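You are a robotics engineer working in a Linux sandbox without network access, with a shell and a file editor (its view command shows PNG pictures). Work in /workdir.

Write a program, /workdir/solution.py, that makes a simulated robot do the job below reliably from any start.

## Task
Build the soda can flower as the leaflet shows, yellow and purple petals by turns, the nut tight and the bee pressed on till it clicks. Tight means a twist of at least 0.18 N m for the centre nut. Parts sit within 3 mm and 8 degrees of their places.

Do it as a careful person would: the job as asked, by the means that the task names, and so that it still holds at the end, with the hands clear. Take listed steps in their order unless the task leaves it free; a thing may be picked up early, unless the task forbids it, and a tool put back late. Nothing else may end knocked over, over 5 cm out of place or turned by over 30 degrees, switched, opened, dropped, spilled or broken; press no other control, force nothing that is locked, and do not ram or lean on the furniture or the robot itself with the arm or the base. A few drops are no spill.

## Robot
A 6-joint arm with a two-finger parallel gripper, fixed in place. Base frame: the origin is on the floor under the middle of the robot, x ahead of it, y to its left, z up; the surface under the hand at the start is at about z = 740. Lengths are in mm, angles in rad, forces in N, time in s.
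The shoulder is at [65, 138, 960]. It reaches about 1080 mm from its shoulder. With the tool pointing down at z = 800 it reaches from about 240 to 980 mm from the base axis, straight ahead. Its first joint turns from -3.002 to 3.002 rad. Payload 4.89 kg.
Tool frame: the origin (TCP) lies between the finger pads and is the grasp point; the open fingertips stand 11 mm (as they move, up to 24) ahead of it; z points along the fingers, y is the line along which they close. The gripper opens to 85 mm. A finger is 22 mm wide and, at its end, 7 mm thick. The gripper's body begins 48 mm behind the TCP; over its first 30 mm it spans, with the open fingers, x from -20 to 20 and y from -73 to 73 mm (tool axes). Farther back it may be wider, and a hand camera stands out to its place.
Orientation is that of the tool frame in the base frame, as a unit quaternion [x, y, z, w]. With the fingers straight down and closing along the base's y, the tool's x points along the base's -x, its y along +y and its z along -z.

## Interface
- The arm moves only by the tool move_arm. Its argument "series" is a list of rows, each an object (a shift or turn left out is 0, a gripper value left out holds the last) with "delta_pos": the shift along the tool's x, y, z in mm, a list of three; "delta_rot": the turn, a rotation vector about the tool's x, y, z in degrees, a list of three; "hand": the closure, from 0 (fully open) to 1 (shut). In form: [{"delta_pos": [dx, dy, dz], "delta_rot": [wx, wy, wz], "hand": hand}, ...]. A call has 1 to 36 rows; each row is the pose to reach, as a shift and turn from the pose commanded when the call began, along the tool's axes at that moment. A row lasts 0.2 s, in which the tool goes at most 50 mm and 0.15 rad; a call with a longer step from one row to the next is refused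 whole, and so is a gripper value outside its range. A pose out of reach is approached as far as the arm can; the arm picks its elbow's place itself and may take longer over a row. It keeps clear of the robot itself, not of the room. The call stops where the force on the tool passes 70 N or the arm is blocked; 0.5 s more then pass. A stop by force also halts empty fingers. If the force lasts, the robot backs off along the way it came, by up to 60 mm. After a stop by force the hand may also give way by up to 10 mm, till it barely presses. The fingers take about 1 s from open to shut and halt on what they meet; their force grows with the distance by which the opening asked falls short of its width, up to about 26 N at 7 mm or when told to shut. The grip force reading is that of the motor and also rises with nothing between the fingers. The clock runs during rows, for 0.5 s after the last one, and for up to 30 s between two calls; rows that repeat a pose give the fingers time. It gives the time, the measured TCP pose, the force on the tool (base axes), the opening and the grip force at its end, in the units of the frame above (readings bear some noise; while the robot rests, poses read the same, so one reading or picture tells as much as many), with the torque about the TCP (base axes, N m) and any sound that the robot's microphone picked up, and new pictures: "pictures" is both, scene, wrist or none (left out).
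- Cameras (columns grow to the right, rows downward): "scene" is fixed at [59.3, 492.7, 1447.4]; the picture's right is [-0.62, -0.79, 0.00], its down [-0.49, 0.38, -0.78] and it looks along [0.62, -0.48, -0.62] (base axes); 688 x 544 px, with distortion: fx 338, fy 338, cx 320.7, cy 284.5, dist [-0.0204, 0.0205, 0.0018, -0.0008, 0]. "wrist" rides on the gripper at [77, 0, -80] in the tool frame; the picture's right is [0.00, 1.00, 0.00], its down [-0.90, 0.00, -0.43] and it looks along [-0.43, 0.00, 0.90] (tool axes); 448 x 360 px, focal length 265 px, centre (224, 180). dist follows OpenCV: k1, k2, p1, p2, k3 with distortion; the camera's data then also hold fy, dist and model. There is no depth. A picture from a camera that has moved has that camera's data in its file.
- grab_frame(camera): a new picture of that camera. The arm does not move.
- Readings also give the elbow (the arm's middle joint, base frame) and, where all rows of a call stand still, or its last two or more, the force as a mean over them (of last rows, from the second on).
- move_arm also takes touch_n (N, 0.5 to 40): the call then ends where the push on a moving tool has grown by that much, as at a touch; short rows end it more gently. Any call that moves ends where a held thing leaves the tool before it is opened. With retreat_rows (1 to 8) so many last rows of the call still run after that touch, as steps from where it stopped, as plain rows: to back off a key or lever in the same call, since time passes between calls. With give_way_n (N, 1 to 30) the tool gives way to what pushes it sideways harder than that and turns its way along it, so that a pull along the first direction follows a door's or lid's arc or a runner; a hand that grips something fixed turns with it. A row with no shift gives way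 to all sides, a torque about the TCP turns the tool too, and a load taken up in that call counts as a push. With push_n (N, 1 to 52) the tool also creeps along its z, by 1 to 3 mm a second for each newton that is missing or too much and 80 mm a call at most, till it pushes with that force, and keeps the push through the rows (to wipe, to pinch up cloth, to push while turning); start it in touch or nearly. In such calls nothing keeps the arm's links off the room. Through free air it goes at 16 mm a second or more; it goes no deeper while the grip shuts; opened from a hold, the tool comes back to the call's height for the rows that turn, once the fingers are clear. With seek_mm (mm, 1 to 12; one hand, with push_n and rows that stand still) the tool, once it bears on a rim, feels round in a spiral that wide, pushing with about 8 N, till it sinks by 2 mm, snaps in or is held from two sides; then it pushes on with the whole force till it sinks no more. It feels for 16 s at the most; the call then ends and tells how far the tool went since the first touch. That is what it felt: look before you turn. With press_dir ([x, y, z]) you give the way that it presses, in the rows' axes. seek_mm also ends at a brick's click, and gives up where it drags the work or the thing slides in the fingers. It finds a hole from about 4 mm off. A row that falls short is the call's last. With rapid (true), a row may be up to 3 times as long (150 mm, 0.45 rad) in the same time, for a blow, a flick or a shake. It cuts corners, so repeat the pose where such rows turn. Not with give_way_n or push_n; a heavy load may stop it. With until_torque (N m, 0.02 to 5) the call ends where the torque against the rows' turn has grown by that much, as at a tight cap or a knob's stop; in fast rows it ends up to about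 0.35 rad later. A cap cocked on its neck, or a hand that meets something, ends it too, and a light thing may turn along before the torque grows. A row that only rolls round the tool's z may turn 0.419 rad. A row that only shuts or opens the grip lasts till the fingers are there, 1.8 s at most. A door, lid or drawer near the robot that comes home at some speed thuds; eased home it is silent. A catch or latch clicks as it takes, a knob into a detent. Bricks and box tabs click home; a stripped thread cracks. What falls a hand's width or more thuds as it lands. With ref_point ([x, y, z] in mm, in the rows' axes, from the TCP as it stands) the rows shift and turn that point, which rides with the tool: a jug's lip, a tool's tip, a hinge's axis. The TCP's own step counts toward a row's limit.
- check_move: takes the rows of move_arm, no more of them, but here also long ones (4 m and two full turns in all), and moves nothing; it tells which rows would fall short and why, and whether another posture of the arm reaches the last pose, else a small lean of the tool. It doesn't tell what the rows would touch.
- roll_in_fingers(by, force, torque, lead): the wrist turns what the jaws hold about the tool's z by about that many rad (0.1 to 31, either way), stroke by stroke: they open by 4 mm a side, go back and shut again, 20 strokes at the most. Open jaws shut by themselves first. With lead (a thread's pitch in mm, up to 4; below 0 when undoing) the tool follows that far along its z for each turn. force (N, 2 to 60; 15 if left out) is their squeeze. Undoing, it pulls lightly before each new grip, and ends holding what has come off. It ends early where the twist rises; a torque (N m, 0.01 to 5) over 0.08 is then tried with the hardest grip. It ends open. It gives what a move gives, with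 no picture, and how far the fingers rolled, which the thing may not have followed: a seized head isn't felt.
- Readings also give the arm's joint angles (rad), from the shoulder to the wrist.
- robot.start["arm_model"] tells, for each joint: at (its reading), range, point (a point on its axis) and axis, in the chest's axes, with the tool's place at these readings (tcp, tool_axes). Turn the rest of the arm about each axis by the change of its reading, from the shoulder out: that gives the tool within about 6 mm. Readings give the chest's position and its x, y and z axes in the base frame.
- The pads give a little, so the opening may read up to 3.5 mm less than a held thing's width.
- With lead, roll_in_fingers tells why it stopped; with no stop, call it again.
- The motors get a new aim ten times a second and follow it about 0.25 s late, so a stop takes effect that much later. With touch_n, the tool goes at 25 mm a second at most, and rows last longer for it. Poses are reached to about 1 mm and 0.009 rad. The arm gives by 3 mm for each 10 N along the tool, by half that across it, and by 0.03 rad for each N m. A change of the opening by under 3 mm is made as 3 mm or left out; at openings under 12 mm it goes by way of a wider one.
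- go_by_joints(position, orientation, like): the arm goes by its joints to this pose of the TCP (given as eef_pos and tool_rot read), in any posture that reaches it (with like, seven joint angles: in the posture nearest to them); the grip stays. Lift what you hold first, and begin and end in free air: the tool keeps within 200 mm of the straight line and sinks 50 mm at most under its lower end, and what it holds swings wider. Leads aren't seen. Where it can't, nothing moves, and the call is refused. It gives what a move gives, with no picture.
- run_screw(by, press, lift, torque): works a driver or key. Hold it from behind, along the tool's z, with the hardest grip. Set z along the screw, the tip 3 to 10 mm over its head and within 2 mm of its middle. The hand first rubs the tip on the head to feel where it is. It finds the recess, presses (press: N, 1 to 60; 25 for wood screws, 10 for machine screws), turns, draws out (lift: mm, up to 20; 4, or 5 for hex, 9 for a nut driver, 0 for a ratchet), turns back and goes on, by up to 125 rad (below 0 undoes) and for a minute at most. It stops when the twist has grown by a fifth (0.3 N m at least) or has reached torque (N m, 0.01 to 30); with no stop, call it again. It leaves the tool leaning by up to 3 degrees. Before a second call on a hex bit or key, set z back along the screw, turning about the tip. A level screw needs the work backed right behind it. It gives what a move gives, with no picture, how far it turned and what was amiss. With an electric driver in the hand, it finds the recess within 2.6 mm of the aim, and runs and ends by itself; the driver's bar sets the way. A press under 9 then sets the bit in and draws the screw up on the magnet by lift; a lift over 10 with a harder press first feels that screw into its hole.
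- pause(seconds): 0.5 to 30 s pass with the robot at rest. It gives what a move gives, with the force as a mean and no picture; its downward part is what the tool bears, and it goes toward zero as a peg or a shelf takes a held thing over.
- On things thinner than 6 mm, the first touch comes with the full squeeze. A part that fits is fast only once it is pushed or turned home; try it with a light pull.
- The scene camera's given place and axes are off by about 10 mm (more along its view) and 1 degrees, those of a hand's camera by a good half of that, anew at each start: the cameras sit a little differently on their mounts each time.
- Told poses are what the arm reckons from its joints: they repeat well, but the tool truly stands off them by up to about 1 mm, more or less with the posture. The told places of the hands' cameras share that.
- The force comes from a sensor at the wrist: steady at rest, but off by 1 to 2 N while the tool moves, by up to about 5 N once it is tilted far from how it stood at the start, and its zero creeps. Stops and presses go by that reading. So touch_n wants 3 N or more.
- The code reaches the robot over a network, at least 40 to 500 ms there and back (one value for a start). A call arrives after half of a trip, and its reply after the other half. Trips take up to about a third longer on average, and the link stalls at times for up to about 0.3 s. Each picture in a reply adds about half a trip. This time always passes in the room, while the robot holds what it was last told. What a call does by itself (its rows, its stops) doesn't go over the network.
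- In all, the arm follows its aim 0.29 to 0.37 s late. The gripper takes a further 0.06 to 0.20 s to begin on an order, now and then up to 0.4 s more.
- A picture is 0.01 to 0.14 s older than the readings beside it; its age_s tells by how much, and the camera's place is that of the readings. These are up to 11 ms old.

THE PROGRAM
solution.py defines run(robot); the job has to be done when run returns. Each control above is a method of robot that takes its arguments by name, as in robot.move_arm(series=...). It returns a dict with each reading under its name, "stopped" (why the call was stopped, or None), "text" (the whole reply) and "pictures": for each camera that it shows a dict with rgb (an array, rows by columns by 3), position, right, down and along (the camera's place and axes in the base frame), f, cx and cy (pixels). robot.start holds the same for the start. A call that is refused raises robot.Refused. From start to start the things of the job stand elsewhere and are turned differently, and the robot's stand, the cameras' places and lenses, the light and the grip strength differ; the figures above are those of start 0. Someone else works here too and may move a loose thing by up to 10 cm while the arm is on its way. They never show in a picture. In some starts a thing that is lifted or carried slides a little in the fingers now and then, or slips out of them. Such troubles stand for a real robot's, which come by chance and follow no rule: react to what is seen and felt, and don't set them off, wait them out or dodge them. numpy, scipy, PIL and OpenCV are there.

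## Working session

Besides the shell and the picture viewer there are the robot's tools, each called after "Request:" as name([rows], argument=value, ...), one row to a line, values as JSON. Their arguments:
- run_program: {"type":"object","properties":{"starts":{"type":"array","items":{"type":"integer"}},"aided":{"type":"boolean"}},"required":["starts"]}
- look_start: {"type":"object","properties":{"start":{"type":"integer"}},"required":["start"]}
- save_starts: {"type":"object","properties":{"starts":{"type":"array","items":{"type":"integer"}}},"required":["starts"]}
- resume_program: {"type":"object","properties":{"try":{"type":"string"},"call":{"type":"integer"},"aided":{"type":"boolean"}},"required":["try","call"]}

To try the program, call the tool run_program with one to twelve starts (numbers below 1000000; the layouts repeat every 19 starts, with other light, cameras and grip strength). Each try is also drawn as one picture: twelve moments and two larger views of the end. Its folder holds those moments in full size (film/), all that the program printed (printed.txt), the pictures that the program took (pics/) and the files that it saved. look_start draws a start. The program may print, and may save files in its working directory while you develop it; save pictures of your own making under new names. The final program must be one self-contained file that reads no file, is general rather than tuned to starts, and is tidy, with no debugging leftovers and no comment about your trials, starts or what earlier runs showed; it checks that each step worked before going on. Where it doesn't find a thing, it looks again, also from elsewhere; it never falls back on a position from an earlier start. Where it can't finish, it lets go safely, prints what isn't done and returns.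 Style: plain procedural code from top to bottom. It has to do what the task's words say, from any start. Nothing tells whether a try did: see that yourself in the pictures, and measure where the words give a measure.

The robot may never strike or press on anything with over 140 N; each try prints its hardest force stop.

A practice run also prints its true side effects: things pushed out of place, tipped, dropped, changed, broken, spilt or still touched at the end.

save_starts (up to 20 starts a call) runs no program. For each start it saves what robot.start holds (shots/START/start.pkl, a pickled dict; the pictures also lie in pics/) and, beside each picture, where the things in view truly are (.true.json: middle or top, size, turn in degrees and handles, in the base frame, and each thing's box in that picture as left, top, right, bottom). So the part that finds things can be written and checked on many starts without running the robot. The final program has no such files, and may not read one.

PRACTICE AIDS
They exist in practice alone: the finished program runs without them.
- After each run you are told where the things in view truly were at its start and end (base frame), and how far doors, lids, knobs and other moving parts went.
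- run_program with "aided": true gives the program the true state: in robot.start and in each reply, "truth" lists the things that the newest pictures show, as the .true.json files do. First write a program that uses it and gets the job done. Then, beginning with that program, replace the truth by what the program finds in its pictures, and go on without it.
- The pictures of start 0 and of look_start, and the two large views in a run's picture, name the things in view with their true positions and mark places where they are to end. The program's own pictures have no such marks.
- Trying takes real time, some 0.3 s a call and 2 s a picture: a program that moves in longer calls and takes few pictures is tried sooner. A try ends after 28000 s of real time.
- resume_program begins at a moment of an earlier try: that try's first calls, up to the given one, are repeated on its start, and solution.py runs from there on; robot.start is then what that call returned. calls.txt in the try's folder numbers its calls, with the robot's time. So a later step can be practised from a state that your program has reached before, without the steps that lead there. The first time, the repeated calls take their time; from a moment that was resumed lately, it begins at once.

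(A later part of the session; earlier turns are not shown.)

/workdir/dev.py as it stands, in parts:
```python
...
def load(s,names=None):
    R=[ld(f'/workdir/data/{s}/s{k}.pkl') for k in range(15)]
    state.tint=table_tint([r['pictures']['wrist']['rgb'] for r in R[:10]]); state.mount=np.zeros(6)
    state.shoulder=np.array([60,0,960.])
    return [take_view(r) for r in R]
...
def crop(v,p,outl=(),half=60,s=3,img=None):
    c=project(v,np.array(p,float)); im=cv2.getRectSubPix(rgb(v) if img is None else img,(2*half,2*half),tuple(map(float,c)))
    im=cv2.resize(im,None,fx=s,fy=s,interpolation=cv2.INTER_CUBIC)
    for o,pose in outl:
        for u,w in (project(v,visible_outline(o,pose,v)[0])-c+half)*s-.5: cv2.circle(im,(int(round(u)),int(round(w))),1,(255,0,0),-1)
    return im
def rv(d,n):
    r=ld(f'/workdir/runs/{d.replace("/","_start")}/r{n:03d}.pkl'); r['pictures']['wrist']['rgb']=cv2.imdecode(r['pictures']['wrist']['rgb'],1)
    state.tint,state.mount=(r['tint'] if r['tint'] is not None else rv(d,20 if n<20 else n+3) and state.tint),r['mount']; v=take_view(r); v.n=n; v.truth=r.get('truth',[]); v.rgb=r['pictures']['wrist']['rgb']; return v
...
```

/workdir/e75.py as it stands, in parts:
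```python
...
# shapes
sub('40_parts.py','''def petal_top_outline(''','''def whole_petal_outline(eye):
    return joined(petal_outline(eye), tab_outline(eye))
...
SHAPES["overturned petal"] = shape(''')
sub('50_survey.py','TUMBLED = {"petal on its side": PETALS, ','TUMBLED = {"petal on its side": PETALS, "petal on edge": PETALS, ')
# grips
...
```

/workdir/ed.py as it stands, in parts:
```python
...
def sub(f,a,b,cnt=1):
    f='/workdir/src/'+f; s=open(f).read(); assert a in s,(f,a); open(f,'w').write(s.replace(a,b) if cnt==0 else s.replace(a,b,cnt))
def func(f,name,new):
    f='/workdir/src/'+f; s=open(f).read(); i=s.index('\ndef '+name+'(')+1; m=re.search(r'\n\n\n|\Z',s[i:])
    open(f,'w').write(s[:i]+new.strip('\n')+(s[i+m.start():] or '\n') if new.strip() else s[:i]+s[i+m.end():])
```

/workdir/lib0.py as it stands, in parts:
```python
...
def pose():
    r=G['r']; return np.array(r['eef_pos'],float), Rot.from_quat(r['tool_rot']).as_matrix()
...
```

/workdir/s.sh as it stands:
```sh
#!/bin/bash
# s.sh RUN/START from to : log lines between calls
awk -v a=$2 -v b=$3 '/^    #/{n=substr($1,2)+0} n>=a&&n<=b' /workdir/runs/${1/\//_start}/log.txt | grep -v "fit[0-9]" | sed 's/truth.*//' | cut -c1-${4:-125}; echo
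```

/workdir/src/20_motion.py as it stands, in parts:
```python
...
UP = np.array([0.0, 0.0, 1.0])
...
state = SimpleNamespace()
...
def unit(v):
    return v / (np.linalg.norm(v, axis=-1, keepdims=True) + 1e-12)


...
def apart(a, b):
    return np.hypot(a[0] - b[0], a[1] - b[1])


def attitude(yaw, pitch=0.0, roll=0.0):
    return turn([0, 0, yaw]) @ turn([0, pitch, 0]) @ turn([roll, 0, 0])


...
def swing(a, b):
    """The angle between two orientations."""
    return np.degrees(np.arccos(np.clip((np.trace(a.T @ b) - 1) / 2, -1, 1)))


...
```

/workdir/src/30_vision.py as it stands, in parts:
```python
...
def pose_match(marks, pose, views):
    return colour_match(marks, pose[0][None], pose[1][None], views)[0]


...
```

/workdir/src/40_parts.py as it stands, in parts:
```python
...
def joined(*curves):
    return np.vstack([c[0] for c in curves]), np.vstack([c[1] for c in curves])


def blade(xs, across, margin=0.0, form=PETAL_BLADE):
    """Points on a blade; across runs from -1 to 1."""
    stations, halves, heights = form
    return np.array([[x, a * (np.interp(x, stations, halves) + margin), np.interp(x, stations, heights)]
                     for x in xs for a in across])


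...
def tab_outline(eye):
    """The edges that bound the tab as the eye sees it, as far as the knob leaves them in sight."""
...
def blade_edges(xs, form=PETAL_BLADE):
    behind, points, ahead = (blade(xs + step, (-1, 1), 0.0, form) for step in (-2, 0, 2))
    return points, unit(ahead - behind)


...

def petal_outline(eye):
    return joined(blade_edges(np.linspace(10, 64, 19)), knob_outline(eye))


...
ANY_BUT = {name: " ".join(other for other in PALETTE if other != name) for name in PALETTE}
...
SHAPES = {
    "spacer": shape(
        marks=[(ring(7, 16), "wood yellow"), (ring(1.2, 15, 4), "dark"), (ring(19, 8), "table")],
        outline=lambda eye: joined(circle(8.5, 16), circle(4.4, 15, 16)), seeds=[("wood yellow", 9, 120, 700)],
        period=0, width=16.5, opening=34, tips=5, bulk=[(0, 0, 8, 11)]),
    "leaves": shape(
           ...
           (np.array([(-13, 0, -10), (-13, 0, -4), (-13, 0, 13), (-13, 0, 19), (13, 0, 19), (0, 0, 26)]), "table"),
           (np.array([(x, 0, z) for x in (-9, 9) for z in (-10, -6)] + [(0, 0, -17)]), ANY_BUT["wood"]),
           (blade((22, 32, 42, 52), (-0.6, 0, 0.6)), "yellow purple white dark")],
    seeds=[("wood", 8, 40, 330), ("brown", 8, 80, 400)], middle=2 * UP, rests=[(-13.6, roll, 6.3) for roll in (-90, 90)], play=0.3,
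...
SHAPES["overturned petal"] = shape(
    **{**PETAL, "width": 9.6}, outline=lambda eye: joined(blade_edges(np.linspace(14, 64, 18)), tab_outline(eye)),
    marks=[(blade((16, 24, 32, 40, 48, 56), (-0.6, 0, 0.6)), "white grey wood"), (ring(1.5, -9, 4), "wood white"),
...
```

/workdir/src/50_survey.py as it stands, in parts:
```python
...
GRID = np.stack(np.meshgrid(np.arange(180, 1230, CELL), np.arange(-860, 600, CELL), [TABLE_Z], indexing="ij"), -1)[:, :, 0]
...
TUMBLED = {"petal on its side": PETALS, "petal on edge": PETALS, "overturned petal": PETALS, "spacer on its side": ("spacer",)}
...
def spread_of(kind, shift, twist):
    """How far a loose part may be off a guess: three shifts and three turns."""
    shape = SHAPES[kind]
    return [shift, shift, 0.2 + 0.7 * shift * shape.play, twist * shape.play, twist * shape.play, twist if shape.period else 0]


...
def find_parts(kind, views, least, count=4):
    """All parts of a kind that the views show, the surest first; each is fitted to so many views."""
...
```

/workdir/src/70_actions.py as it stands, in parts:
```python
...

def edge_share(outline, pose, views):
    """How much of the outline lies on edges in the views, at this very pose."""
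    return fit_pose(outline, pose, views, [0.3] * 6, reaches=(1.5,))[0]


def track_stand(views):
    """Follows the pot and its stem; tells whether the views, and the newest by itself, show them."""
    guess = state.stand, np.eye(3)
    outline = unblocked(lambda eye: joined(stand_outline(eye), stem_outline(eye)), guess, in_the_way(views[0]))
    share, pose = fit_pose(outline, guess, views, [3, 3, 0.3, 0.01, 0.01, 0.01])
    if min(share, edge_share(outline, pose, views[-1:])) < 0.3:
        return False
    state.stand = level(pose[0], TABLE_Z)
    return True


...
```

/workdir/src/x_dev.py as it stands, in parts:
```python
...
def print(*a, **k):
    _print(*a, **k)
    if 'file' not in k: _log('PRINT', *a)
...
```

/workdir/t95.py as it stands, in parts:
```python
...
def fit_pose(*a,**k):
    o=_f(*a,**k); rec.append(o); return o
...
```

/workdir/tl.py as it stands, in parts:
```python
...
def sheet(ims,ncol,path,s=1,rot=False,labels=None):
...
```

```bash
cd /workdir && cat t106.py t107.py dev.py src/x_dev.py ed.py; ls /tmp/looks.pkl
```

```text
from dev import *
# all close looks at side petals: (run, views n, pose)
import collections
out=[]
for f in sorted(glob.glob('runs/06[28]*/log.txt')):
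    d=f[5:-8].replace('_start','/'); pics=[]
    for l in open(f):
        if l.startswith('    #') and 'PIC' in l: pics.append(int(l.split()[0][1:]))
        if l.startswith('  look_at'):
            g=nums(l); kind=re.sub(r'\(.*','',l.split(') ',1)[1]).strip()
            out.append((d,pics[-2:],g[0],kind,pose_of(g[1],g[2]) if len(g)>2 else None,float(l.split(')')[-1]) if len(g)>2 else 0))
pickle.dump(out,open('/tmp/looks.pkl','wb'))
print(collections.Counter(o[3] for o in out))
S=[o for o in out if o[3]=='petal on its side']
print(np.histogram([o[5] for o in S],np.arange(.3,1.01,.1)))
from dev import *
out=pickle.load(open('/tmp/looks.pkl','rb'))
S=[o for o in out if o[3]=='petal on its side' and o[5]<0.58]
seen=[];ims=[];lab=[]
for o in S:
    if any(o[0]==s[0] and apart(o[4][0],s[4][0])<5 for s in seen): continue
    seen.append(o)
print(len(S),len(seen))
for k,o in enumerate(seen[:18]):
    for n in o[1]:
        v=rv(o[0],n); ims.append(crop(v,o[4][0]+o[4][1]@[15,0,5],[(whole_petal_outline,o[4])],half=90,s=1.15 ,img=v.rgb)); lab.append('%s %d %.2f'%(o[0][4:],n,o[5]))
sheet(ims,8,'v/a.png',1,False,lab)
import glob,sys,time,pickle
for f in sorted(glob.glob('/workdir/src/[0-9]*.py')): exec(compile(open(f).read(),f,'exec'))
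from tl import ld,sheet
PAL=np.uint8([(120,150,120),(255,255,255),(160,160,170),(230,180,120),(255,240,0),(0,200,0),(170,0,220),(110,50,20),(255,90,40),(0,0,0),(0,0,120)])
def pal(v):
    l=v.labels; im=PAL[np.log2(np.maximum(l&1023,1)).astype(int)].copy(); im[l&1024>0]//=2; im[l==HIDDEN]=(0,0,120); return im
def load(s,names=None):
    R=[ld(f'/workdir/data/{s}/s{k}.pkl') for k in range(15)]
    state.tint=table_tint([r['pictures']['wrist']['rgb'] for r in R[:10]]); state.mount=np.zeros(6)
    state.shoulder=np.array([60,0,960.])
    return [take_view(r) for r in R]
def rgb(v): return v.smooth.clip(0,255).astype(np.uint8)
def crop(v,p,outl=(),half=60,s=3,img=None):
    c=project(v,np.array(p,float)); im=cv2.getRectSubPix(rgb(v) if img is None else img,(2*half,2*half),tuple(map(float,c)))
    im=cv2.resize(im,None,fx=s,fy=s,interpolation=cv2.INTER_CUBIC)
    for o,pose in outl:
        for u,w in (project(v,visible_outline(o,pose,v)[0])-c+half)*s-.5: cv2.circle(im,(int(round(u)),int(round(w))),1,(255,0,0),-1)
    return im
def rv(d,n):
    r=ld(f'/workdir/runs/{d.replace("/","_start")}/r{n:03d}.pkl'); r['pictures']['wrist']['rgb']=cv2.imdecode(r['pictures']['wrist']['rgb'],1)
    state.tint,state.mount=(r['tint'] if r['tint'] is not None else rv(d,20 if n<20 else n+3) and state.tint),r['mount']; v=take_view(r); v.n=n; v.truth=r.get('truth',[]); v.rgb=r['pictures']['wrist']['rgb']; return v
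import re
def nums(s): return [np.array(list(map(float,g.split()))) for g in re.findall(r'\(([-\d. ]+)\)',s)]
def pose_of(p,e): return p,Rotation.from_euler('ZYX',e,degrees=True).as_matrix()
def holds(d):
    """(n, held before, hub fit) for first in-hand petal views of a run"""
    L=open(f'/workdir/runs/{d.replace("/","_start")}/log.txt').read().split('\n'); out=[]; kind=None; n=0; first=False
    for i,l in enumerate(L):
        if l.startswith(' pick'): kind=l.split()[1]; first=True
        if l.startswith('    #'): n=int(l.split()[0][1:])
        if l.startswith('  held before') and first:
            first=False; p,e=nums(l); p,R=pose_of(p,e); out.append((kind,n,(p,TOOL_DOWN@R),pose_of(*nums(L[i+3])[:2])))
    return out
def resid(v,points,tangents,reach=3):
    pix,nrm,w=edges_near(v,points,tangents,reach); e=((pix-project(v,points))*nrm).sum(1)
    return np.where((w>0.3)&(labels_at(v,points)!=HIDDEN),e,np.nan),nrm


# ---- development wrapper
import pickle as _pk, time as _tm, os as _os, copy as _cp, traceback as _tb
_L = SimpleNamespace(n=0, fit=0, f=None, truth={})
def _log(*a):
    if _L.f is None: _L.f = open('log.txt', 'w')
    print(*a, file=_L.f, flush=True)
def _r(v, d=1): return '(' + ' '.join(('%.' + str(d) + 'f') % x for x in np.ravel(v)) + ')'
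def _ypr(R): return Rotation.from_matrix(R).as_euler('ZYX', degrees=True)
def _ps(pose): return _r(pose[0]) + _r(_ypr(pose[1]))
class _Robot:
    def __init__(s, r): s.r = r; s.start = r.start; s.Refused = r.Refused
    def __getattr__(s, name):
        def call(**k):
            rep = getattr(s.r, name)(**k); _L.n += 1
            heard = [l for l in rep['text'].split('\n') if l.startswith('heard')]
            st = (rep['stopped'] or '')[:110]
            if st.startswith('the force on the tool changed'): st = 'TOUCH'
            R = Rotation.from_quat(rep['tool_rot']).as_matrix() @ TOOL_DOWN
            _log('    #%d %.0fs' % (_L.n, rep['time_s']), name[:4], 'T' if 'touch_n' in k else '', _r(rep['eef_pos']), _r(_ypr(R), 0), 'F', _r(rep['wrist_force']), 'g', rep['finger_gap'], 'PIC' if rep.get('pictures') else '', st, *heard)
            if rep.get('pictures'):
                q = dict(rep); q['pictures'] = {'wrist': dict(rep['pictures']['wrist'])}
                q['pictures']['wrist']['rgb'] = cv2.imencode('.png', q['pictures']['wrist']['rgb'])[1]
                q['mount'], q['tint'] = state.mount, state.tint
                _pk.dump(q, open('r%03d.pkl' % _L.n, 'wb'))
            _L.last = rep
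            return rep
        return call
def _wrap(name, before=None, after=None):
    f = globals()[name]
    def g(*a, **k):
        if before: before(*a, **k)
        out = f(*a, **k)
        if after: after(out, *a, **k)
        return out
    globals()[name] = g
def _tv(out, reply): out.n = _L.n if reply is _L.last else -1; out.truth = reply.get('truth', [])
_wrap('take_view', after=_tv)
def _near(views, p):
    T = [t for v in views for t in getattr(v, 'truth', [])]
    if not T: return ''
    t = min(T, key=lambda t: np.linalg.norm(np.array(t['centre']) - p))
    return 'truth %s %s yaw %s tilt %s' % (t['name'][:8], _r(t['centre']), t.get('yaw'), t.get('tilt')) if np.linalg.norm(np.array(t['centre']) - p) < 60 else ''
def _fp(out, outline, guess, views, *a, **k):
    _L.last_fit = out; _L.best = max(getattr(_L, 'best', 0), out[0])
    if getattr(_L, 'quiet', 0): return
    _pk.dump([(v.n, project(v, visible_outline(outline, out[1], v)[0])) for v in views], open('f%03d_%d.pkl' % (_L.n, _L.fit), 'wb')); _L.fit += 1
    _log('   fit%d' % (_L.fit - 1), 'share %.2f' % out[0], _ps(out[1]), 'moved', _r(out[1][0] - guess[0]), _r(Rotation.from_matrix(out[1][1] @ guess[1].T).as_rotvec(degrees=True)))
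_wrap('fit_pose', after=_fp)
def _q(d):
    def f(*a, **k): _L.quiet = getattr(_L, 'quiet', 0) + d
    return f
for _n in ('find_parts', 'calibrate', 'track_hub', 'check_hold', 'tab_offset'): _wrap(_n, _q(1), _q(-1))
_wrap('calibrate', after=lambda out, *a: _log('  calib', len(out[0]), round(out[1], 2), _r(state.mount, 2)))
_wrap('take_stock', after=lambda out, *a: _log('  stock', *['%s%s%.2f' % (p.kind[:3], _r(p.pose[0], 0), p.score) for p in state.loose]))
_wrap('recheck', after=lambda out, part, views: _log('  recheck %.2f' % part.score, _near(views, middle_of(part.kind, part.pose))))
_wrap('check_hold', lambda part, v: setattr(_L, 'best', 0) or part.clearness == 0.3 and _log('  held before', _ps((part.gripped[0], TOOL_DOWN @ part.gripped[1]))), lambda out, part, v: _log('  held after ', _ps((part.held[0], TOOL_DOWN @ part.held[1])), '%.2f %.2f' % (_L.best, part.clearness)))
_wrap('measure_part', after=lambda out, kind, pose, views: kind in TUMBLED and not getattr(_L, 'quiet', 0) and _log('  measure', kind, '%.2f' % out[0], _ps(out[1])))
_wrap('look_closer', after=lambda out, v: _log('  closer', *['%s%s%.2f' % (p.kind, _ps(p.pose), p.score) for p in state.loose if p.kind in TUMBLED], 'missing', list(filter(is_missing, SHAPES))))
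_wrap('resting_place', after=lambda out, part: _log('  resting', out and _ps(out)))
_wrap('count_petals', after=lambda out, v: _log('  slots', ''.join(state.built[i][0][0] if i in state.built else '.' for i in range(10))))
_wrap('stem_top', after=lambda out, v: _log('  stem', _r(out - state.stand)))
_wrap('track_flower', after=lambda out, views: _log('  track', out, _ps(hub_pose()) if 'hub' in state.built else _r(state.stand), _near(views, level(state.stand, 890 if 'hub' in state.built else 837))))
_wrap('tab_offset', after=lambda out, *a: _log('  tab', _r(out, 2), '%.2f' % _L.last_fit[0], _ps(_L.last_fit[1])))
_wrap('touch_stem', after=lambda out, *a: _log('  touched %.2f' % out, 'predicted %.2f' % (STEM_TOP - (state.aim[1] @ (state.load.held[0] + state.load.held[1] @ TAB_END))[2])))
_wrap('is_seated', _q(1), lambda out, name, v: (_q(-1)(), _log('  seated', name, out)))
_wrap('has_shifted', _q(1), lambda out, *a: (_q(-1)(), _log('  shifted', out)))
_wrap('stray_petal', _q(1), lambda out, *a: (_q(-1)(), _log('  stray', out and _ps(out))))
_wrap('edge_share', _q(1), _q(-1))
_wrap('crooked_petals', _q(1), lambda out, v: (_q(-1)(), _log('  crooked', *map(_ps, out))))
_wrap('look_at', after=lambda out, m, *a: _log('  look_at', _r(m), out and state.loose[-1].kind + _ps(state.loose[-1].pose) + '%.2f' % state.loose[-1].score))
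def _ck():
    _pk.dump({k: v for k, v in vars(state).items() if k not in ('robot', 'reply')}, open('ck%03d.pkl' % _L.n, 'wb'))
_wrap('do_step', lambda name, kind: (_log('STEP', name, kind, '#%d' % _L.n), _ck()))
_wrap('shift_part', lambda part: (_log('SHIFT', part.kind, _ps(part.pose), '#%d' % _L.n), _ck()))
_wrap('pick_up', lambda part, *a: _log(' pick', part.kind, _ps(part.pose)))
for _n in ('look_closer', 'put_down', 'push_out', 'lift_away', 'clear_flower', 'press_petal', 'look_afresh', 'tidy_up', 'find_flower', 'thread', 'set_petal', 'let_go'): _wrap(_n, lambda *a, _n=_n: _log(' ' + _n))
_print = print
def print(*a, **k):
    _print(*a, **k)
    if 'file' not in k: _log('PRINT', *a)
_run = run
def run(robot):
    try: _run(_Robot(robot))
    except Exception: _log(_tb.format_exc()); _print(_tb.format_exc()[-600:])
    _print('calls', _L.n, 'time', _L.last['time_s'])
import re
def sub(f,a,b,cnt=1):
    f='/workdir/src/'+f; s=open(f).read(); assert a in s,(f,a); open(f,'w').write(s.replace(a,b) if cnt==0 else s.replace(a,b,cnt))
def func(f,name,new):
    f='/workdir/src/'+f; s=open(f).read(); i=s.index('\ndef '+name+'(')+1; m=re.search(r'\n\n\n|\Z',s[i:])
    open(f,'w').write(s[:i]+new.strip('\n')+(s[i+m.start():] or '\n') if new.strip() else s[:i]+s[i+m.end():])
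/tmp/looks.pkl
```

```bash
cd /workdir && cat > t108.py <<'E'
from dev import *
out=pickle.load(open('/tmp/looks.pkl','rb'))
S=[o for o in out if o[3]=='petal on its side']
seen=[]
for o in S:
    if any(o[0]==s[0] and apart(o[4][0],s[4][0])<5 for s in seen): continue
    seen.append(o)
print(len(S),len(seen))
K='petal on its side'; sh=SHAPES[K]
def mirror(pose):
    R=pose[1]; z=R[:,2]; n=unit(np.cross(UP,z)); M=np.eye(3)-2*np.outer(n,n)
    return pose[0], M@R@np.diag([1,-1,1])
res=[]
bo=lambda eye: blade_edges(np.linspace(14,64,18))
for o in seen:
    V=[rv(o[0],n) for n in o[1]]
    row=[]
    for g in (o[4],mirror(o[4])):
        fits=[]
        for yaw in range(-30,31,6):
            R=attitude(yaw)@g[1]; p=g[0]+g[1]@[0,0,5]-R@[0,0,5]
            share,f=fit_pose(whole_petal_outline,(p,R),V,spread_of(K,4,5.5),reaches=(3,2,1.5))
            fits.append((pose_match(sh.marks[:4],f,V)**2*share,share,f))
        s,share,f=max(fits,key=lambda x:x[0])
        row.append((s,share,edge_share(bo,f,V),pose_match([(sh.marks[4][0],'yellow purple')],f,V),pose_match(sh.marks[4:],f,V),f))
    res.append((o,row))
    print(o[0],o[1][0],'%.2f'%o[5],' | '.join(' '.join('%.2f'%x for x in r[:5]) for r in row),'dyaw %.0f'%swing(row[0][5][1],o[4][1]), 'FLIP' if row[1][0]>row[0][0] else '')
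pickle.dump(res,open('/tmp/t108.pkl','wb'))
E
time python3 t108.py
```

```text
176 82
062/57 881 0.90 0.93 0.97 0.96 0.03 0.88 | 0.59 0.59 0.00 0.03 0.03 dyaw 0 
062/57 883 0.52 0.91 0.91 0.90 0.03 0.19 | 0.58 0.58 0.00 0.03 0.03 dyaw 7 
062/57 885 0.62 0.54 0.62 0.21 0.19 0.60 | 0.68 0.86 0.75 0.03 0.92 dyaw 2 FLIP
062/57 939 0.69 0.84 0.92 0.93 0.52 0.52 | 0.53 0.55 0.00 0.03 0.03 dyaw 0 
062/57 984 0.89 0.92 0.92 0.93 0.84 0.84 | 0.53 0.53 0.03 0.03 0.03 dyaw 1 
062/57 986 0.90 0.90 0.92 0.93 0.19 0.84 | 0.55 0.58 0.00 0.03 0.03 dyaw 0 
062/57 1070 0.56 0.41 0.56 0.43 0.31 0.92 | 0.41 0.53 0.33 0.11 0.68 dyaw 4 FLIP
062/57 1103 0.91 0.82 0.82 0.74 0.03 1.00 | 0.52 0.54 0.00 0.03 0.03 dyaw 0 
062/58 607 0.91 0.89 0.94 1.00 0.03 0.96 | 0.57 0.57 0.00 0.03 0.03 dyaw 1 
062/58 624 0.52 0.72 0.72 0.78 0.03 0.27 | 0.52 0.52 0.01 0.03 0.03 dyaw 0 
062/66 21 0.50 0.45 0.89 0.81 0.64 0.64 | 0.51 0.61 0.18 0.03 0.15 dyaw 1 FLIP
062/68 21 0.66 0.91 0.91 0.85 0.23 0.39 | 0.52 0.55 0.00 0.03 0.03 dyaw 0 
062/68 272 0.86 0.89 0.97 0.99 0.80 0.80 | 0.52 0.59 0.00 0.03 0.03 dyaw 0 
062/68 287 0.53 0.66 0.66 0.42 0.03 0.07 | 0.48 0.48 0.06 0.03 0.03 dyaw 7 
062/68 303 0.65 0.97 0.97 0.99 0.35 0.35 | 0.58 0.60 0.00 0.03 0.03 dyaw 0 
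062/71 21 0.53 0.71 0.95 0.94 0.52 0.52 | 0.49 0.59 0.14 0.03 0.03 dyaw 3 
062/71 527 0.90 0.93 0.97 1.00 0.23 0.88 | 0.53 0.56 0.00 0.03 0.03 dyaw 0 
062/71 529 0.89 0.98 0.98 0.97 0.72 0.76 | 0.55 0.57 0.00 0.03 0.03 dyaw 0 
062/71 618 0.90 0.92 0.96 1.00 0.19 0.84 | 0.56 0.59 0.00 0.03 0.03 dyaw 0 
062/71 623 0.78 0.97 0.97 0.97 0.56 0.56 | 0.56 0.59 0.00 0.03 0.03 dyaw 0 
062/71 639 0.81 0.91 0.99 0.97 0.72 0.72 | 0.58 0.61 0.00 0.03 0.03 dyaw 0 
062/74 408 0.79 0.61 0.64 0.24 0.03 0.96 | 0.74 0.95 1.00 0.35 0.84 dyaw 5 FLIP
062/74 410 0.67 0.91 0.95 1.00 0.47 0.47 | 0.50 0.61 0.10 0.03 0.03 dyaw 0 
062/74 463 0.62 0.45 0.45 0.17 0.03 0.68 | 0.68 0.71 0.68 0.03 0.03 dyaw 7 FLIP
062/74 495 0.71 0.89 0.93 1.00 0.47 0.47 | 0.52 0.54 0.00 0.03 0.03 dyaw 0 
062/74 574 0.65 0.93 0.93 0.90 0.35 0.39 | 0.60 0.60 0.01 0.03 0.03 dyaw 1 
062/74 695 0.68 0.94 0.94 0.97 0.23 0.43 | 0.57 0.57 0.00 0.03 0.03 dyaw 1 
062/74 704 0.36 0.20 0.35 0.24 0.03 0.27 | 0.12 0.34 0.08 0.03 0.43 dyaw 12 
062/74 712 0.46 0.61 0.67 0.71 0.03 0.15 | 0.40 0.42 0.02 0.03 0.07 dyaw 4 
062/74 777 0.39 0.36 0.37 0.11 0.03 0.07 | 0.70 0.72 0.89 0.03 0.11 dyaw 11 FLIP
062/75 21 0.83 0.80 0.83 0.90 0.03 0.88 | 0.49 0.57 0.03 0.03 0.03 dyaw 1 
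068/76 662 0.88 0.85 0.90 1.00 0.43 0.96 | 0.52 0.52 0.00 0.03 0.03 dyaw 0 
068/76 664 0.79 0.90 0.98 1.00 0.68 0.68 | 0.57 0.60 0.04 0.03 0.03 dyaw 0 
068/76 666 0.57 0.52 0.57 0.26 0.03 0.52 | 0.74 0.81 1.00 0.15 0.15 dyaw 1 FLIP
068/76 720 0.91 0.85 0.89 0.88 0.03 1.00 | 0.52 0.55 0.01 0.03 0.03 dyaw 1 
068/76 736 0.95 0.96 0.96 1.00 0.03 0.92 | 0.62 0.62 0.00 0.03 0.03 dyaw 0 
068/76 751 0.52 0.68 0.68 0.72 0.03 0.03 | 0.44 0.44 0.01 0.03 0.03 dyaw 6 
068/76 767 0.70 0.83 0.83 0.90 0.03 0.27 | 0.47 0.48 0.03 0.03 0.07 dyaw 10 
068/76 783 0.69 0.79 0.79 0.78 0.03 0.52 | 0.53 0.53 0.03 0.03 0.03 dyaw 0 
068/76 810 0.54 0.85 0.85 0.94 0.03 0.15 | 0.52 0.52 0.11 0.03 0.03 dyaw 9 
068/77 401 0.80 0.84 0.96 1.00 0.80 0.80 | 0.50 0.54 0.00 0.03 0.03 dyaw 0 
068/77 403 0.74 0.53 0.56 0.22 0.03 0.96 | 0.64 0.83 0.97 0.23 0.47 dyaw 3 FLIP
068/77 559 0.61 0.88 0.88 0.88 0.03 0.03 | 0.59 0.59 0.17 0.03 0.27 dyaw 9 
068/77 586 0.79 0.64 0.65 0.28 0.03 0.96 | 0.82 0.92 1.00 0.27 0.47 dyaw 3 FLIP
068/77 653 0.55 0.70 0.73 0.74 0.03 0.03 | 0.40 0.45 0.00 0.03 0.03 dyaw 7 
068/77 747 0.38 0.23 0.39 0.31 0.03 0.75 | 0.30 0.42 0.32 0.03 0.03 dyaw 8 FLIP
068/77 772 0.38 0.41 0.47 0.18 0.03 0.11 | 0.53 0.60 0.39 0.03 0.15 dyaw 10 FLIP
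068/77 782 0.53 0.74 0.74 0.85 0.03 0.03 | 0.42 0.42 0.01 0.03 0.03 dyaw 6 
068/77 801 0.74 0.86 0.86 0.88 0.03 0.11 | 0.56 0.56 0.08 0.03 0.03 dyaw 7 
068/78 632 0.67 0.75 0.92 0.97 0.60 0.60 | 0.35 0.53 0.00 0.03 0.03 dyaw 0 
068/78 667 0.84 0.95 0.99 1.00 0.52 0.72 | 0.58 0.58 0.00 0.03 0.03 dyaw 0 
068/78 683 0.83 0.79 0.93 0.92 0.27 0.92 | 0.50 0.59 0.00 0.03 0.03 dyaw 0 
068/78 700 0.59 0.80 0.80 0.92 0.03 0.23 | 0.50 0.50 0.03 0.03 0.03 dyaw 8 
068/78 730 0.61 0.81 0.83 0.92 0.23 0.39 | 0.52 0.52 0.06 0.03 0.03 dyaw 0 
068/79 575 0.77 0.83 0.95 0.99 0.80 0.80 | 0.59 0.65 0.12 0.03 0.19 dyaw 1 
068/79 614 0.38 0.29 0.52 0.62 0.03 0.47 | 0.17 0.42 0.32 0.03 0.88 dyaw 1 
068/79 643 0.97 0.93 0.93 0.89 0.03 1.00 | 0.55 0.57 0.00 0.03 0.03 dyaw 0 
068/79 680 0.85 0.89 0.97 1.00 0.84 0.84 | 0.51 0.56 0.00 0.03 0.03 dyaw 0 
068/79 692 0.84 0.96 0.96 0.99 0.64 0.68 | 0.54 0.57 0.01 0.03 0.03 dyaw 0 
068/79 803 0.48 0.25 0.52 0.51 0.03 0.88 | 0.18 0.35 0.00 0.03 0.03 dyaw 17 
068/79 825 0.39 0.23 0.46 0.40 0.03 0.84 | 0.16 0.35 0.03 0.03 0.03 dyaw 5 
068/79 846 0.36 0.18 0.46 0.36 0.03 0.88 | 0.17 0.37 0.19 0.03 0.27 dyaw 13 
068/79 917 0.35 0.17 0.38 0.29 0.03 0.96 | 0.16 0.43 0.14 0.03 0.23 dyaw 0 
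068/82 626 0.60 0.51 0.81 1.00 0.27 0.88 | 0.32 0.46 0.03 0.03 0.03 dyaw 0 
068/82 638 0.93 0.96 0.96 0.92 0.27 0.88 | 0.57 0.60 0.00 0.03 0.03 dyaw 0 
068/85 21 0.46 0.47 0.85 0.79 0.64 0.64 | 0.49 0.57 0.22 0.03 0.11 dyaw 0 FLIP
068/86 191 0.85 0.95 0.95 1.00 0.68 0.72 | 0.57 0.57 0.01 0.03 0.03 dyaw 0 
068/86 227 0.75 0.96 0.96 1.00 0.39 0.52 | 0.55 0.57 0.00 0.03 0.03 dyaw 0 
068/86 263 0.77 0.89 0.93 1.00 0.56 0.56 | 0.54 0.54 0.00 0.03 0.03 dyaw 1 
068/86 280 0.67 0.83 0.87 0.93 0.52 0.52 | 0.54 0.54 0.01 0.03 0.03 dyaw 0 
068/86 362 0.37 0.56 0.61 0.65 0.03 0.03 | 0.41 0.46 0.03 0.03 0.03 dyaw 7 
068/86 789 0.72 0.78 0.91 1.00 0.68 0.68 | 0.49 0.52 0.00 0.03 0.03 dyaw 1 
068/86 791 0.80 0.93 0.97 0.97 0.56 0.64 | 0.58 0.61 0.00 0.03 0.03 dyaw 0 
068/86 860 0.79 0.92 0.96 1.00 0.64 0.64 | 0.56 0.59 0.00 0.03 0.03 dyaw 0 
068/86 884 0.52 0.71 0.74 0.85 0.03 0.19 | 0.44 0.46 0.04 0.03 0.03 dyaw 4 
068/86 899 0.47 0.75 0.75 0.77 0.03 0.15 | 0.55 0.55 0.07 0.03 0.03 dyaw 12 
068/86 914 0.58 0.88 0.90 0.90 0.07 0.27 | 0.54 0.54 0.04 0.03 0.03 dyaw 0 
068/86 1090 0.64 0.83 0.83 0.90 0.43 0.43 | 0.52 0.54 0.03 0.03 0.03 dyaw 0 
068/86 1105 0.67 0.80 0.80 0.90 0.43 0.52 | 0.50 0.51 0.04 0.03 0.03 dyaw 0 
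068/86 1120 0.49 0.74 0.74 0.64 0.03 0.07 | 0.51 0.51 0.03 0.03 0.03 dyaw 4 
068/86 1135 0.51 0.84 0.84 0.96 0.03 0.23 | 0.52 0.52 0.04 0.03 0.03 dyaw 0 
068/87 21 0.63 0.85 0.85 0.74 0.27 0.39 | 0.54 0.56 0.00 0.03 0.03 dyaw 0 
real	0m16.127s
user	0m25.808s
sys	0m0.611s
```

```bash
cd /workdir && cat > e1.py <<'E'
from ed import *
sub('40_parts.py','''           (np.array([(x, 0, z) for x in (-9, 9) for z in (-10, -6)] + [(0, 0, -17)]), ANY_BUT["wood"]),
           (blade((22, 32, 42, 52), (-0.6, 0, 0.6)), "yellow purple white dark")],''','''           (np.array([(x, 0, z) for x in (-9, 9) for z in (-10, -6)] + [(0, 0, -17)]), ANY_BUT["wood"])],''')
sub('40_parts.py','''def petal_outline(eye):''','''def blade_outline(eye):
    return blade_edges(np.linspace(14, 64, 18))


def petal_outline(eye):''')
sub('40_parts.py','joined(blade_edges(np.linspace(14, 64, 18)), tab_outline(eye))','joined(blade_outline(eye), tab_outline(eye))')
func('50_survey.py','measure_part','''
def mirrored(pose):
    """A petal on its side, with its blade to the other side of its knob."""
    across = unit(np.cross(UP, pose[1][:, 2]))
    return pose[0], (np.eye(3) - 2 * np.outer(across, across)) @ pose[1] * [1, -1, 1]


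def measure_part(kind, pose, views):
    """Fits a loose part to the views; gives how sure the fit is, and the pose. A blade on edge shows by its edges alone."""
    shape, on_edge, fits = SHAPES[kind], kind == "petal on its side", []
    for p, R in [pose, mirrored(pose)] if on_edge else [pose]:
        for yaw in range(-30, 31, 6) if kind in TUMBLED else (0,):
            guess = p + (R - attitude(yaw) @ R) @ shape.middle, attitude(yaw) @ R
            share, fitted = fit_pose(shape.outline, guess, views, spread_of(kind, 4, 5.5), reaches=(3, 2, 1.5))
            edges = share * edge_share(blade_outline, fitted, views) ** 0.5 if on_edge else 0.5 + 0.5 * share
            fits.append((pose_match(shape.marks, fitted, views) ** 2 * edges, fitted))
    return max(fits, key=lambda fit: fit[0])
''')
s=open('src/70_actions.py').read()
i=s.index('def edge_share'); j=s.index('def track_stand')
es=s[i:j]; open('src/70_actions.py','w').write(s[:i]+s[j:])
s=open('src/30_vision.py').read().rstrip('\n')+'\n\n\n'+es
open('src/30_vision.py','w').write(s)
E
python3 e1.py; tail -12 src/30_vision.py | cat -A | tail -8
cat > t109.py <<'E'
from dev import *
from t102 import load_ck
# re-run the side-petal finder on every close look
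out=pickle.load(open('/tmp/looks.pkl','rb'))
K='petal on its side'
seen=[]
for o in out:
    key=o[4][0] if o[4] is not None else o[2]
    if any(o[0]==s[0] and o[3]==s[3] and apart(key,k)<5 for s,k in seen): continue
    seen.append((o,key))
print(len(seen))
res=[]
class T: pass
for o,key in seen:
    try: V=[rv(o[0],n) for n in o[1]]
    except Exception as e: continue
    state.table=SimpleNamespace(bare=np.ones(GRID.shape[:2],bool),big=np.zeros(GRID.shape[:2],bool))
    P=[p for p in find_parts(K,V,0.15) if apart(p.pose[0],o[2])<70]
    res.append((o,P))
    if o[3]==K and (not P or P[0].score<.6) or o[3]!=K and P: print(o[0],o[1][0],o[3],'%.2f'%o[5],['%.2f'%p.score for p in P])
pickle.dump(res,open('/tmp/t109.pkl','wb'))
E
sed -n 1,12p t102.py; time python3 t109.py
```

```text
    return share, pose$
$
$
def edge_share(outline, pose, views):$
    """How much of the outline lies on edges in the views, at this very pose."""$
    return fit_pose(outline, pose, views, [0.3] * 6, reaches=(1.5,))[0]$
$
$
from dev import *
def load_ck(p):
    for k,v in pickle.load(open('runs/'+p,'rb')).items(): setattr(state,k,v)
def draw(marks=(),box=(250,1150,-700,480),s=1.0,name='v/a.png'):
    x0,x1,y0,y1=box; im=np.full((int((x1-x0)*s),int((y1-y0)*s),3),255,np.uint8)
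    px=lambda p:(int((y1-p[1])*s),int((x1-p[0])*s))
    for p in GRID[state.table.bare]: cv2.circle(im,px(p),int(3*s)+1,(200,235,200),-1)
    P=state.obstacles.data; P=P[np.argsort(P[:,2])]
    for p in P: c=int(np.clip((p[2]-740)/280,0,1)*255); cv2.circle(im,px(p),int(3*s),(255-c,80,c),-1)
    for q in scenery(): cv2.circle(im,px(q),int(q[3]*s),(0,0,0),1)
    for p,r in marks: cv2.circle(im,px(p),int(r*s),(0,140,255),1)
    cv2.imwrite(name,im); return im
321
062/57 879 overturned petal 0.93 ['0.66']
062/57 885 petal on its side 0.62 ['0.59']
062/57 1070 petal on its side 0.56 ['0.28']
062/57 1394 False 0.00 ['0.36']
062/57 1401 False 0.00 ['0.15']
062/59 575 False 0.00 ['0.21']
062/64 674 False 0.00 ['0.19']
062/66 21 petal on its side 0.50 ['0.38']
062/68 287 petal on its side 0.53 ['0.51']
062/74 463 petal on its side 0.62 ['0.55']
062/74 472 False 0.00 ['0.55']
062/74 697 False 0.00 ['0.77']
062/74 704 petal on its side 0.36 []
062/74 712 petal on its side 0.46 []
068/77 559 False 0.00 ['0.83']
068/77 653 petal on its side 0.55 ['0.60']
068/77 653 False 0.00 ['0.60']
068/77 747 petal on its side 0.38 []
068/77 772 petal on its side 0.38 ['0.49']
068/78 639 False 0.00 ['0.66']
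068/79 579 overturned petal 0.68 ['0.59', '0.20']
068/79 614 petal on its side 0.38 ['0.52', '0.23']
068/79 803 petal on its side 0.48 ['0.17']
068/79 825 petal on its side 0.39 []
068/79 846 petal on its side 0.36 []
068/79 917 petal on its side 0.35 []
068/82 626 petal on its side 0.60 ['0.52']
068/85 21 petal on its side 0.46 ['0.44']
068/86 206 False 0.00 ['0.51']
068/86 242 False 0.00 ['0.65']
068/86 832 False 0.00 ['0.32']
real	7m21.462s
user	7m52.921s
sys	0m4.472s
```

```bash
cd /workdir && cat > t110.py <<'E'
from dev import *
res=pickle.load(open('/tmp/t109.pkl','rb'))
want=[('062/57',879),('062/57',1070),('062/57',1394),('062/74',472),('062/74',697),('062/74',712),('068/77',747),('068/78',639),('068/79',579),('068/79',803),('068/79',825),('068/79',917),('068/86',206),('068/86',242),('068/86',832),('068/79',614)]
ims=[];lab=[]
for w in want:
    o,P=[r for r in res if r[0][0]==w[0] and r[0][1][0]==w[1]][0]
    for n in o[1]:
        v=rv(o[0],n); c=P[0].pose[0] if P else o[2]
        ims.append(crop(v,c,[(whole_petal_outline,P[0].pose)] if P else [],half=90,s=1.15,img=v.rgb)); lab.append('%s %d %.2f'%(o[0][4:],n,P[0].score if P else 0))
sheet(ims,8,'v/a.png',1,False,lab)
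E
python3 t110.py
```

```text
(no output)
```

View /workdir/v/a.png

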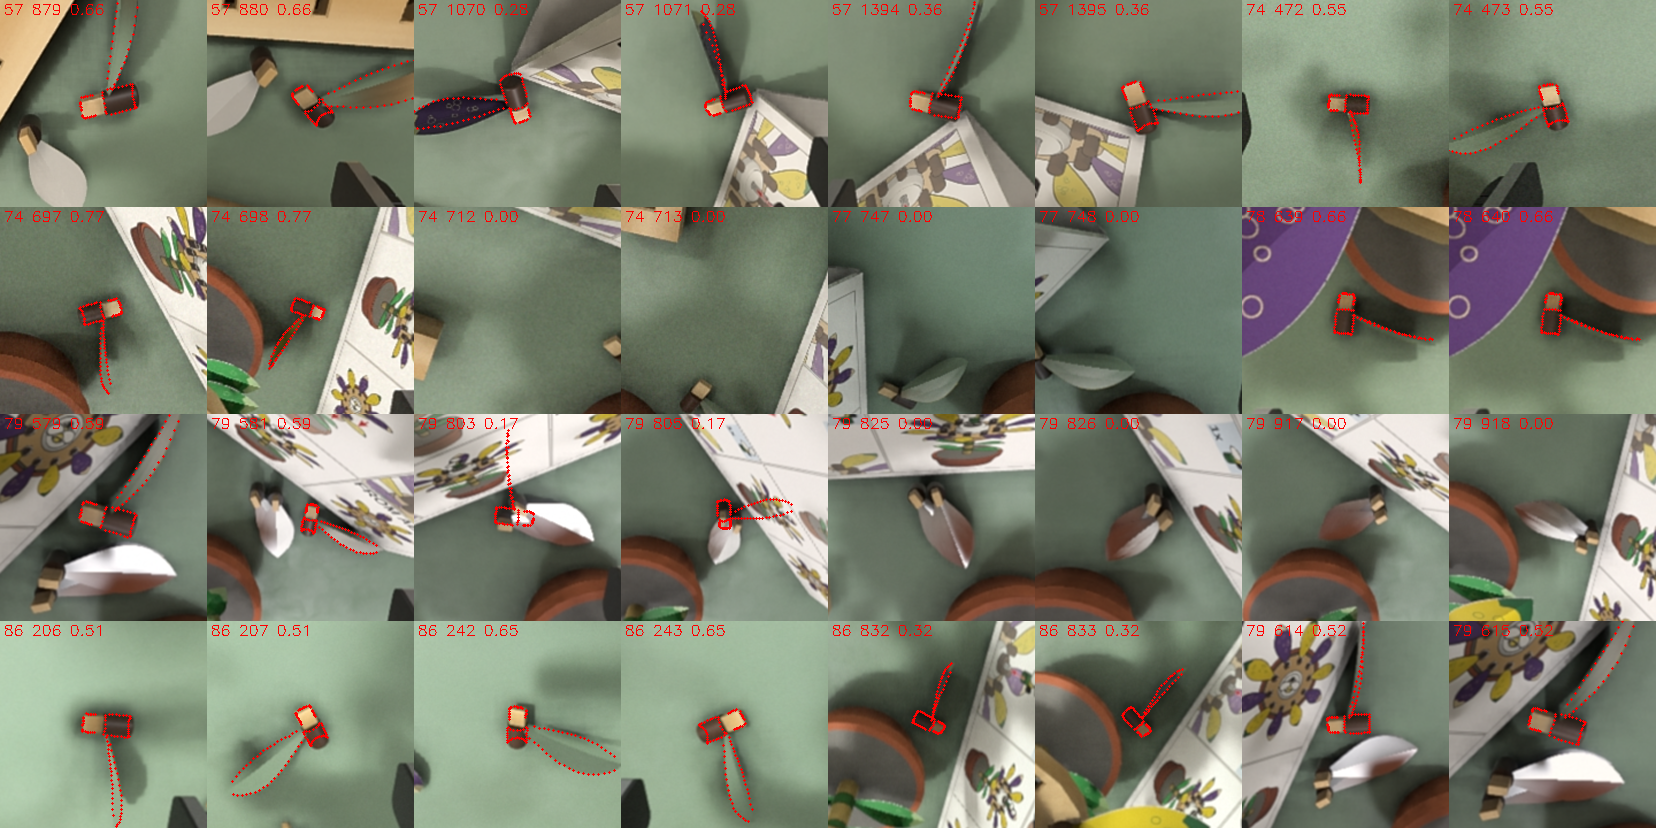

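```bash
cd /workdir && for s in 77 79; do grep -n "look_afresh\|^STEP\|PRINT\|  stock\|  closer\|look_at" runs/068_start$s/log.txt | tail -22 | cut -c1-260; echo; done; cat q.sh; ls runs/068_start77/ck* | tail -3;  ls runs/068_start79/ck* | tail -3
```

```text
1151:  closer petal on its side(882.2 46.8 745.6)(-117.0 -14.0 91.6)0.83 missing ['yellow', 'petal on its side', 'petal on edge', 'overturned petal']
1170:  stock dom(694 -339 740)0.92 nut(475 16 740)0.94 bee(573 73 740)0.78 yel(544 -300 752)0.96 pur(777 300 760)0.97 pur(780 342 760)0.96 pur(775 258 759)0.73
1175:  look_at (880.5 47.6 745.8) petal on its side(882.1 46.7 745.6)(-117.1 -14.4 91.8)0.91
1178:  look_at (819.0 214.0 763.2) purple(773.1 210.9 755.3)(1.8 1.8 -5.4)0.68
1181:  look_at (682.1 -610.9 745.8) False
1184:  look_at (286.8 -640.5 743.3) False
1187:  look_at (599.8 -758.4 744.2) False
1191:  look_at (285.1 144.6 745.3) False
1194:  look_at (287.4 323.3 744.2) False
1198:  look_at (867.5 -484.3 747.2) False
1199:  closer petal on its side(882.1 46.7 745.6)(-117.1 -14.4 91.8)0.91 missing ['yellow', 'petal on its side', 'petal on edge', 'overturned petal']
1223:  look_at (864.0 -56.2 750.0) petal on its side(878.6 27.8 746.6)(38.7 -12.9 -90.3)0.38
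1234:  look_at (871.6 -11.5 750.0) petal on its side(880.2 23.6 747.5)(-108.0 -13.1 88.6)0.42
1245:  look_at (887.2 62.9 750.0) petal on its side(876.6 29.9 746.5)(-109.5 -12.9 91.3)0.48
1258:  look_at (896.6 64.5 750.0) petal on its side(876.8 32.8 746.8)(36.4 -13.2 -89.2)0.38
1271:  look_at (893.0 60.9 750.0) petal on its side(869.5 43.6 746.9)(-111.9 -13.7 88.3)0.53
1283:  look_at (889.5 78.2 750.0) petal on its side(869.4 44.1 746.5)(-125.9 -14.3 86.4)0.50
1295:  look_at (889.4 78.7 750.0) petal on its side(867.6 48.9 745.6)(-137.1 -13.3 90.5)0.74
1303:  look_at (898.2 23.2 750.0) False
1304:PRINT Setback: a part is not where it was left
1305:PRINT Stopped because a part is not where it was left
1306:PRINT Not done: yellow, yellow, yellow, purple, purple, purple, purple, dome, nut, bee

1776:  look_at (824.5 -27.1 746.8) False
1779:  look_at (551.3 -640.4 746.6) False
1782:  look_at (792.8 -18.9 747.0) False
1785:  look_at (583.5 -640.3 747.2) False
1788:  look_at (574.0 -778.5 746.2) False
1789:  closer petal on its side(389.4 -38.7 745.9)(60.1 -13.3 -90.0)0.73 missing ['yellow', 'purple', 'petal on its side', 'petal on edge', 'overturned petal']
1808:  stock dom(520 -412 740)0.90 nut(391 -273 740)0.86 bee(515 1 740)0.76 yel(444 -580 753)0.78 pur(735 285 760)0.99 pur(383 -378 751)0.94
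1813:  look_at (386.7 -37.9 746.4) petal on its side(389.3 -38.7 746.0)(60.1 -13.4 -90.1)0.78
1816:  look_at (783.2 -20.5 746.9) False
1820:  look_at (582.9 -775.8 746.8) False
1823:  look_at (550.5 -641.1 746.2) False
1826:  look_at (816.8 -23.1 746.0) False
1829:  look_at (584.1 -641.0 747.1) False
1832:  look_at (411.8 -430.4 746.4) False
1833:  closer petal on its side(389.3 -38.7 746.0)(60.1 -13.4 -90.1)0.78 missing ['yellow', 'purple', 'petal on its side', 'petal on edge', 'overturned petal']
1865:  look_at (388.9 -38.3 750.0) petal on its side(388.2 -38.9 746.6)(60.7 -13.9 -90.6)0.79
1883:  look_at (388.9 -38.3 750.0) petal on its side(388.5 -38.6 746.7)(59.4 -14.0 -90.9)0.81
1901:  look_at (388.9 -38.3 750.0) petal on its side(388.7 -38.1 746.7)(59.1 -13.7 -90.9)0.79
1919:  look_at (388.9 -38.3 750.0) petal on its side(388.7 -38.4 746.7)(59.1 -13.5 -91.1)0.80
1937:  look_at (388.9 -38.3 750.0) petal on its side(388.3 -38.1 746.3)(60.9 -13.8 -90.8)0.80
1939:PRINT Stopped because the petal on its side does not come to lie well
1940:PRINT Not done: yellow, yellow, purple, purple, purple, purple, dome, nut, bee

#!/bin/bash
# q.sh RUN/START from to : terse log
./s.sh $1 $2 $3 400 | grep -v "^    #.*[0-9] *$" | grep -v "^    #.*PIC *$" | grep -v "measure\|stock\|closer\|track\|find_fl\|clear_fl\|tidy\|recheck\|let_go\| pick \|put_down" | sed 's/petal on its side/side/g; s/stopped in row .*as much as.*/TOUCH/; s/; the commanded.*//' | cut -c1-${4:-130}
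runs/068_start77/ck784.pkl
runs/068_start77/ck793.pkl
runs/068_start77/ck802.pkl
runs/068_start79/ck861.pkl
runs/068_start79/ck935.pkl
runs/068_start79/ck947.pkl
```

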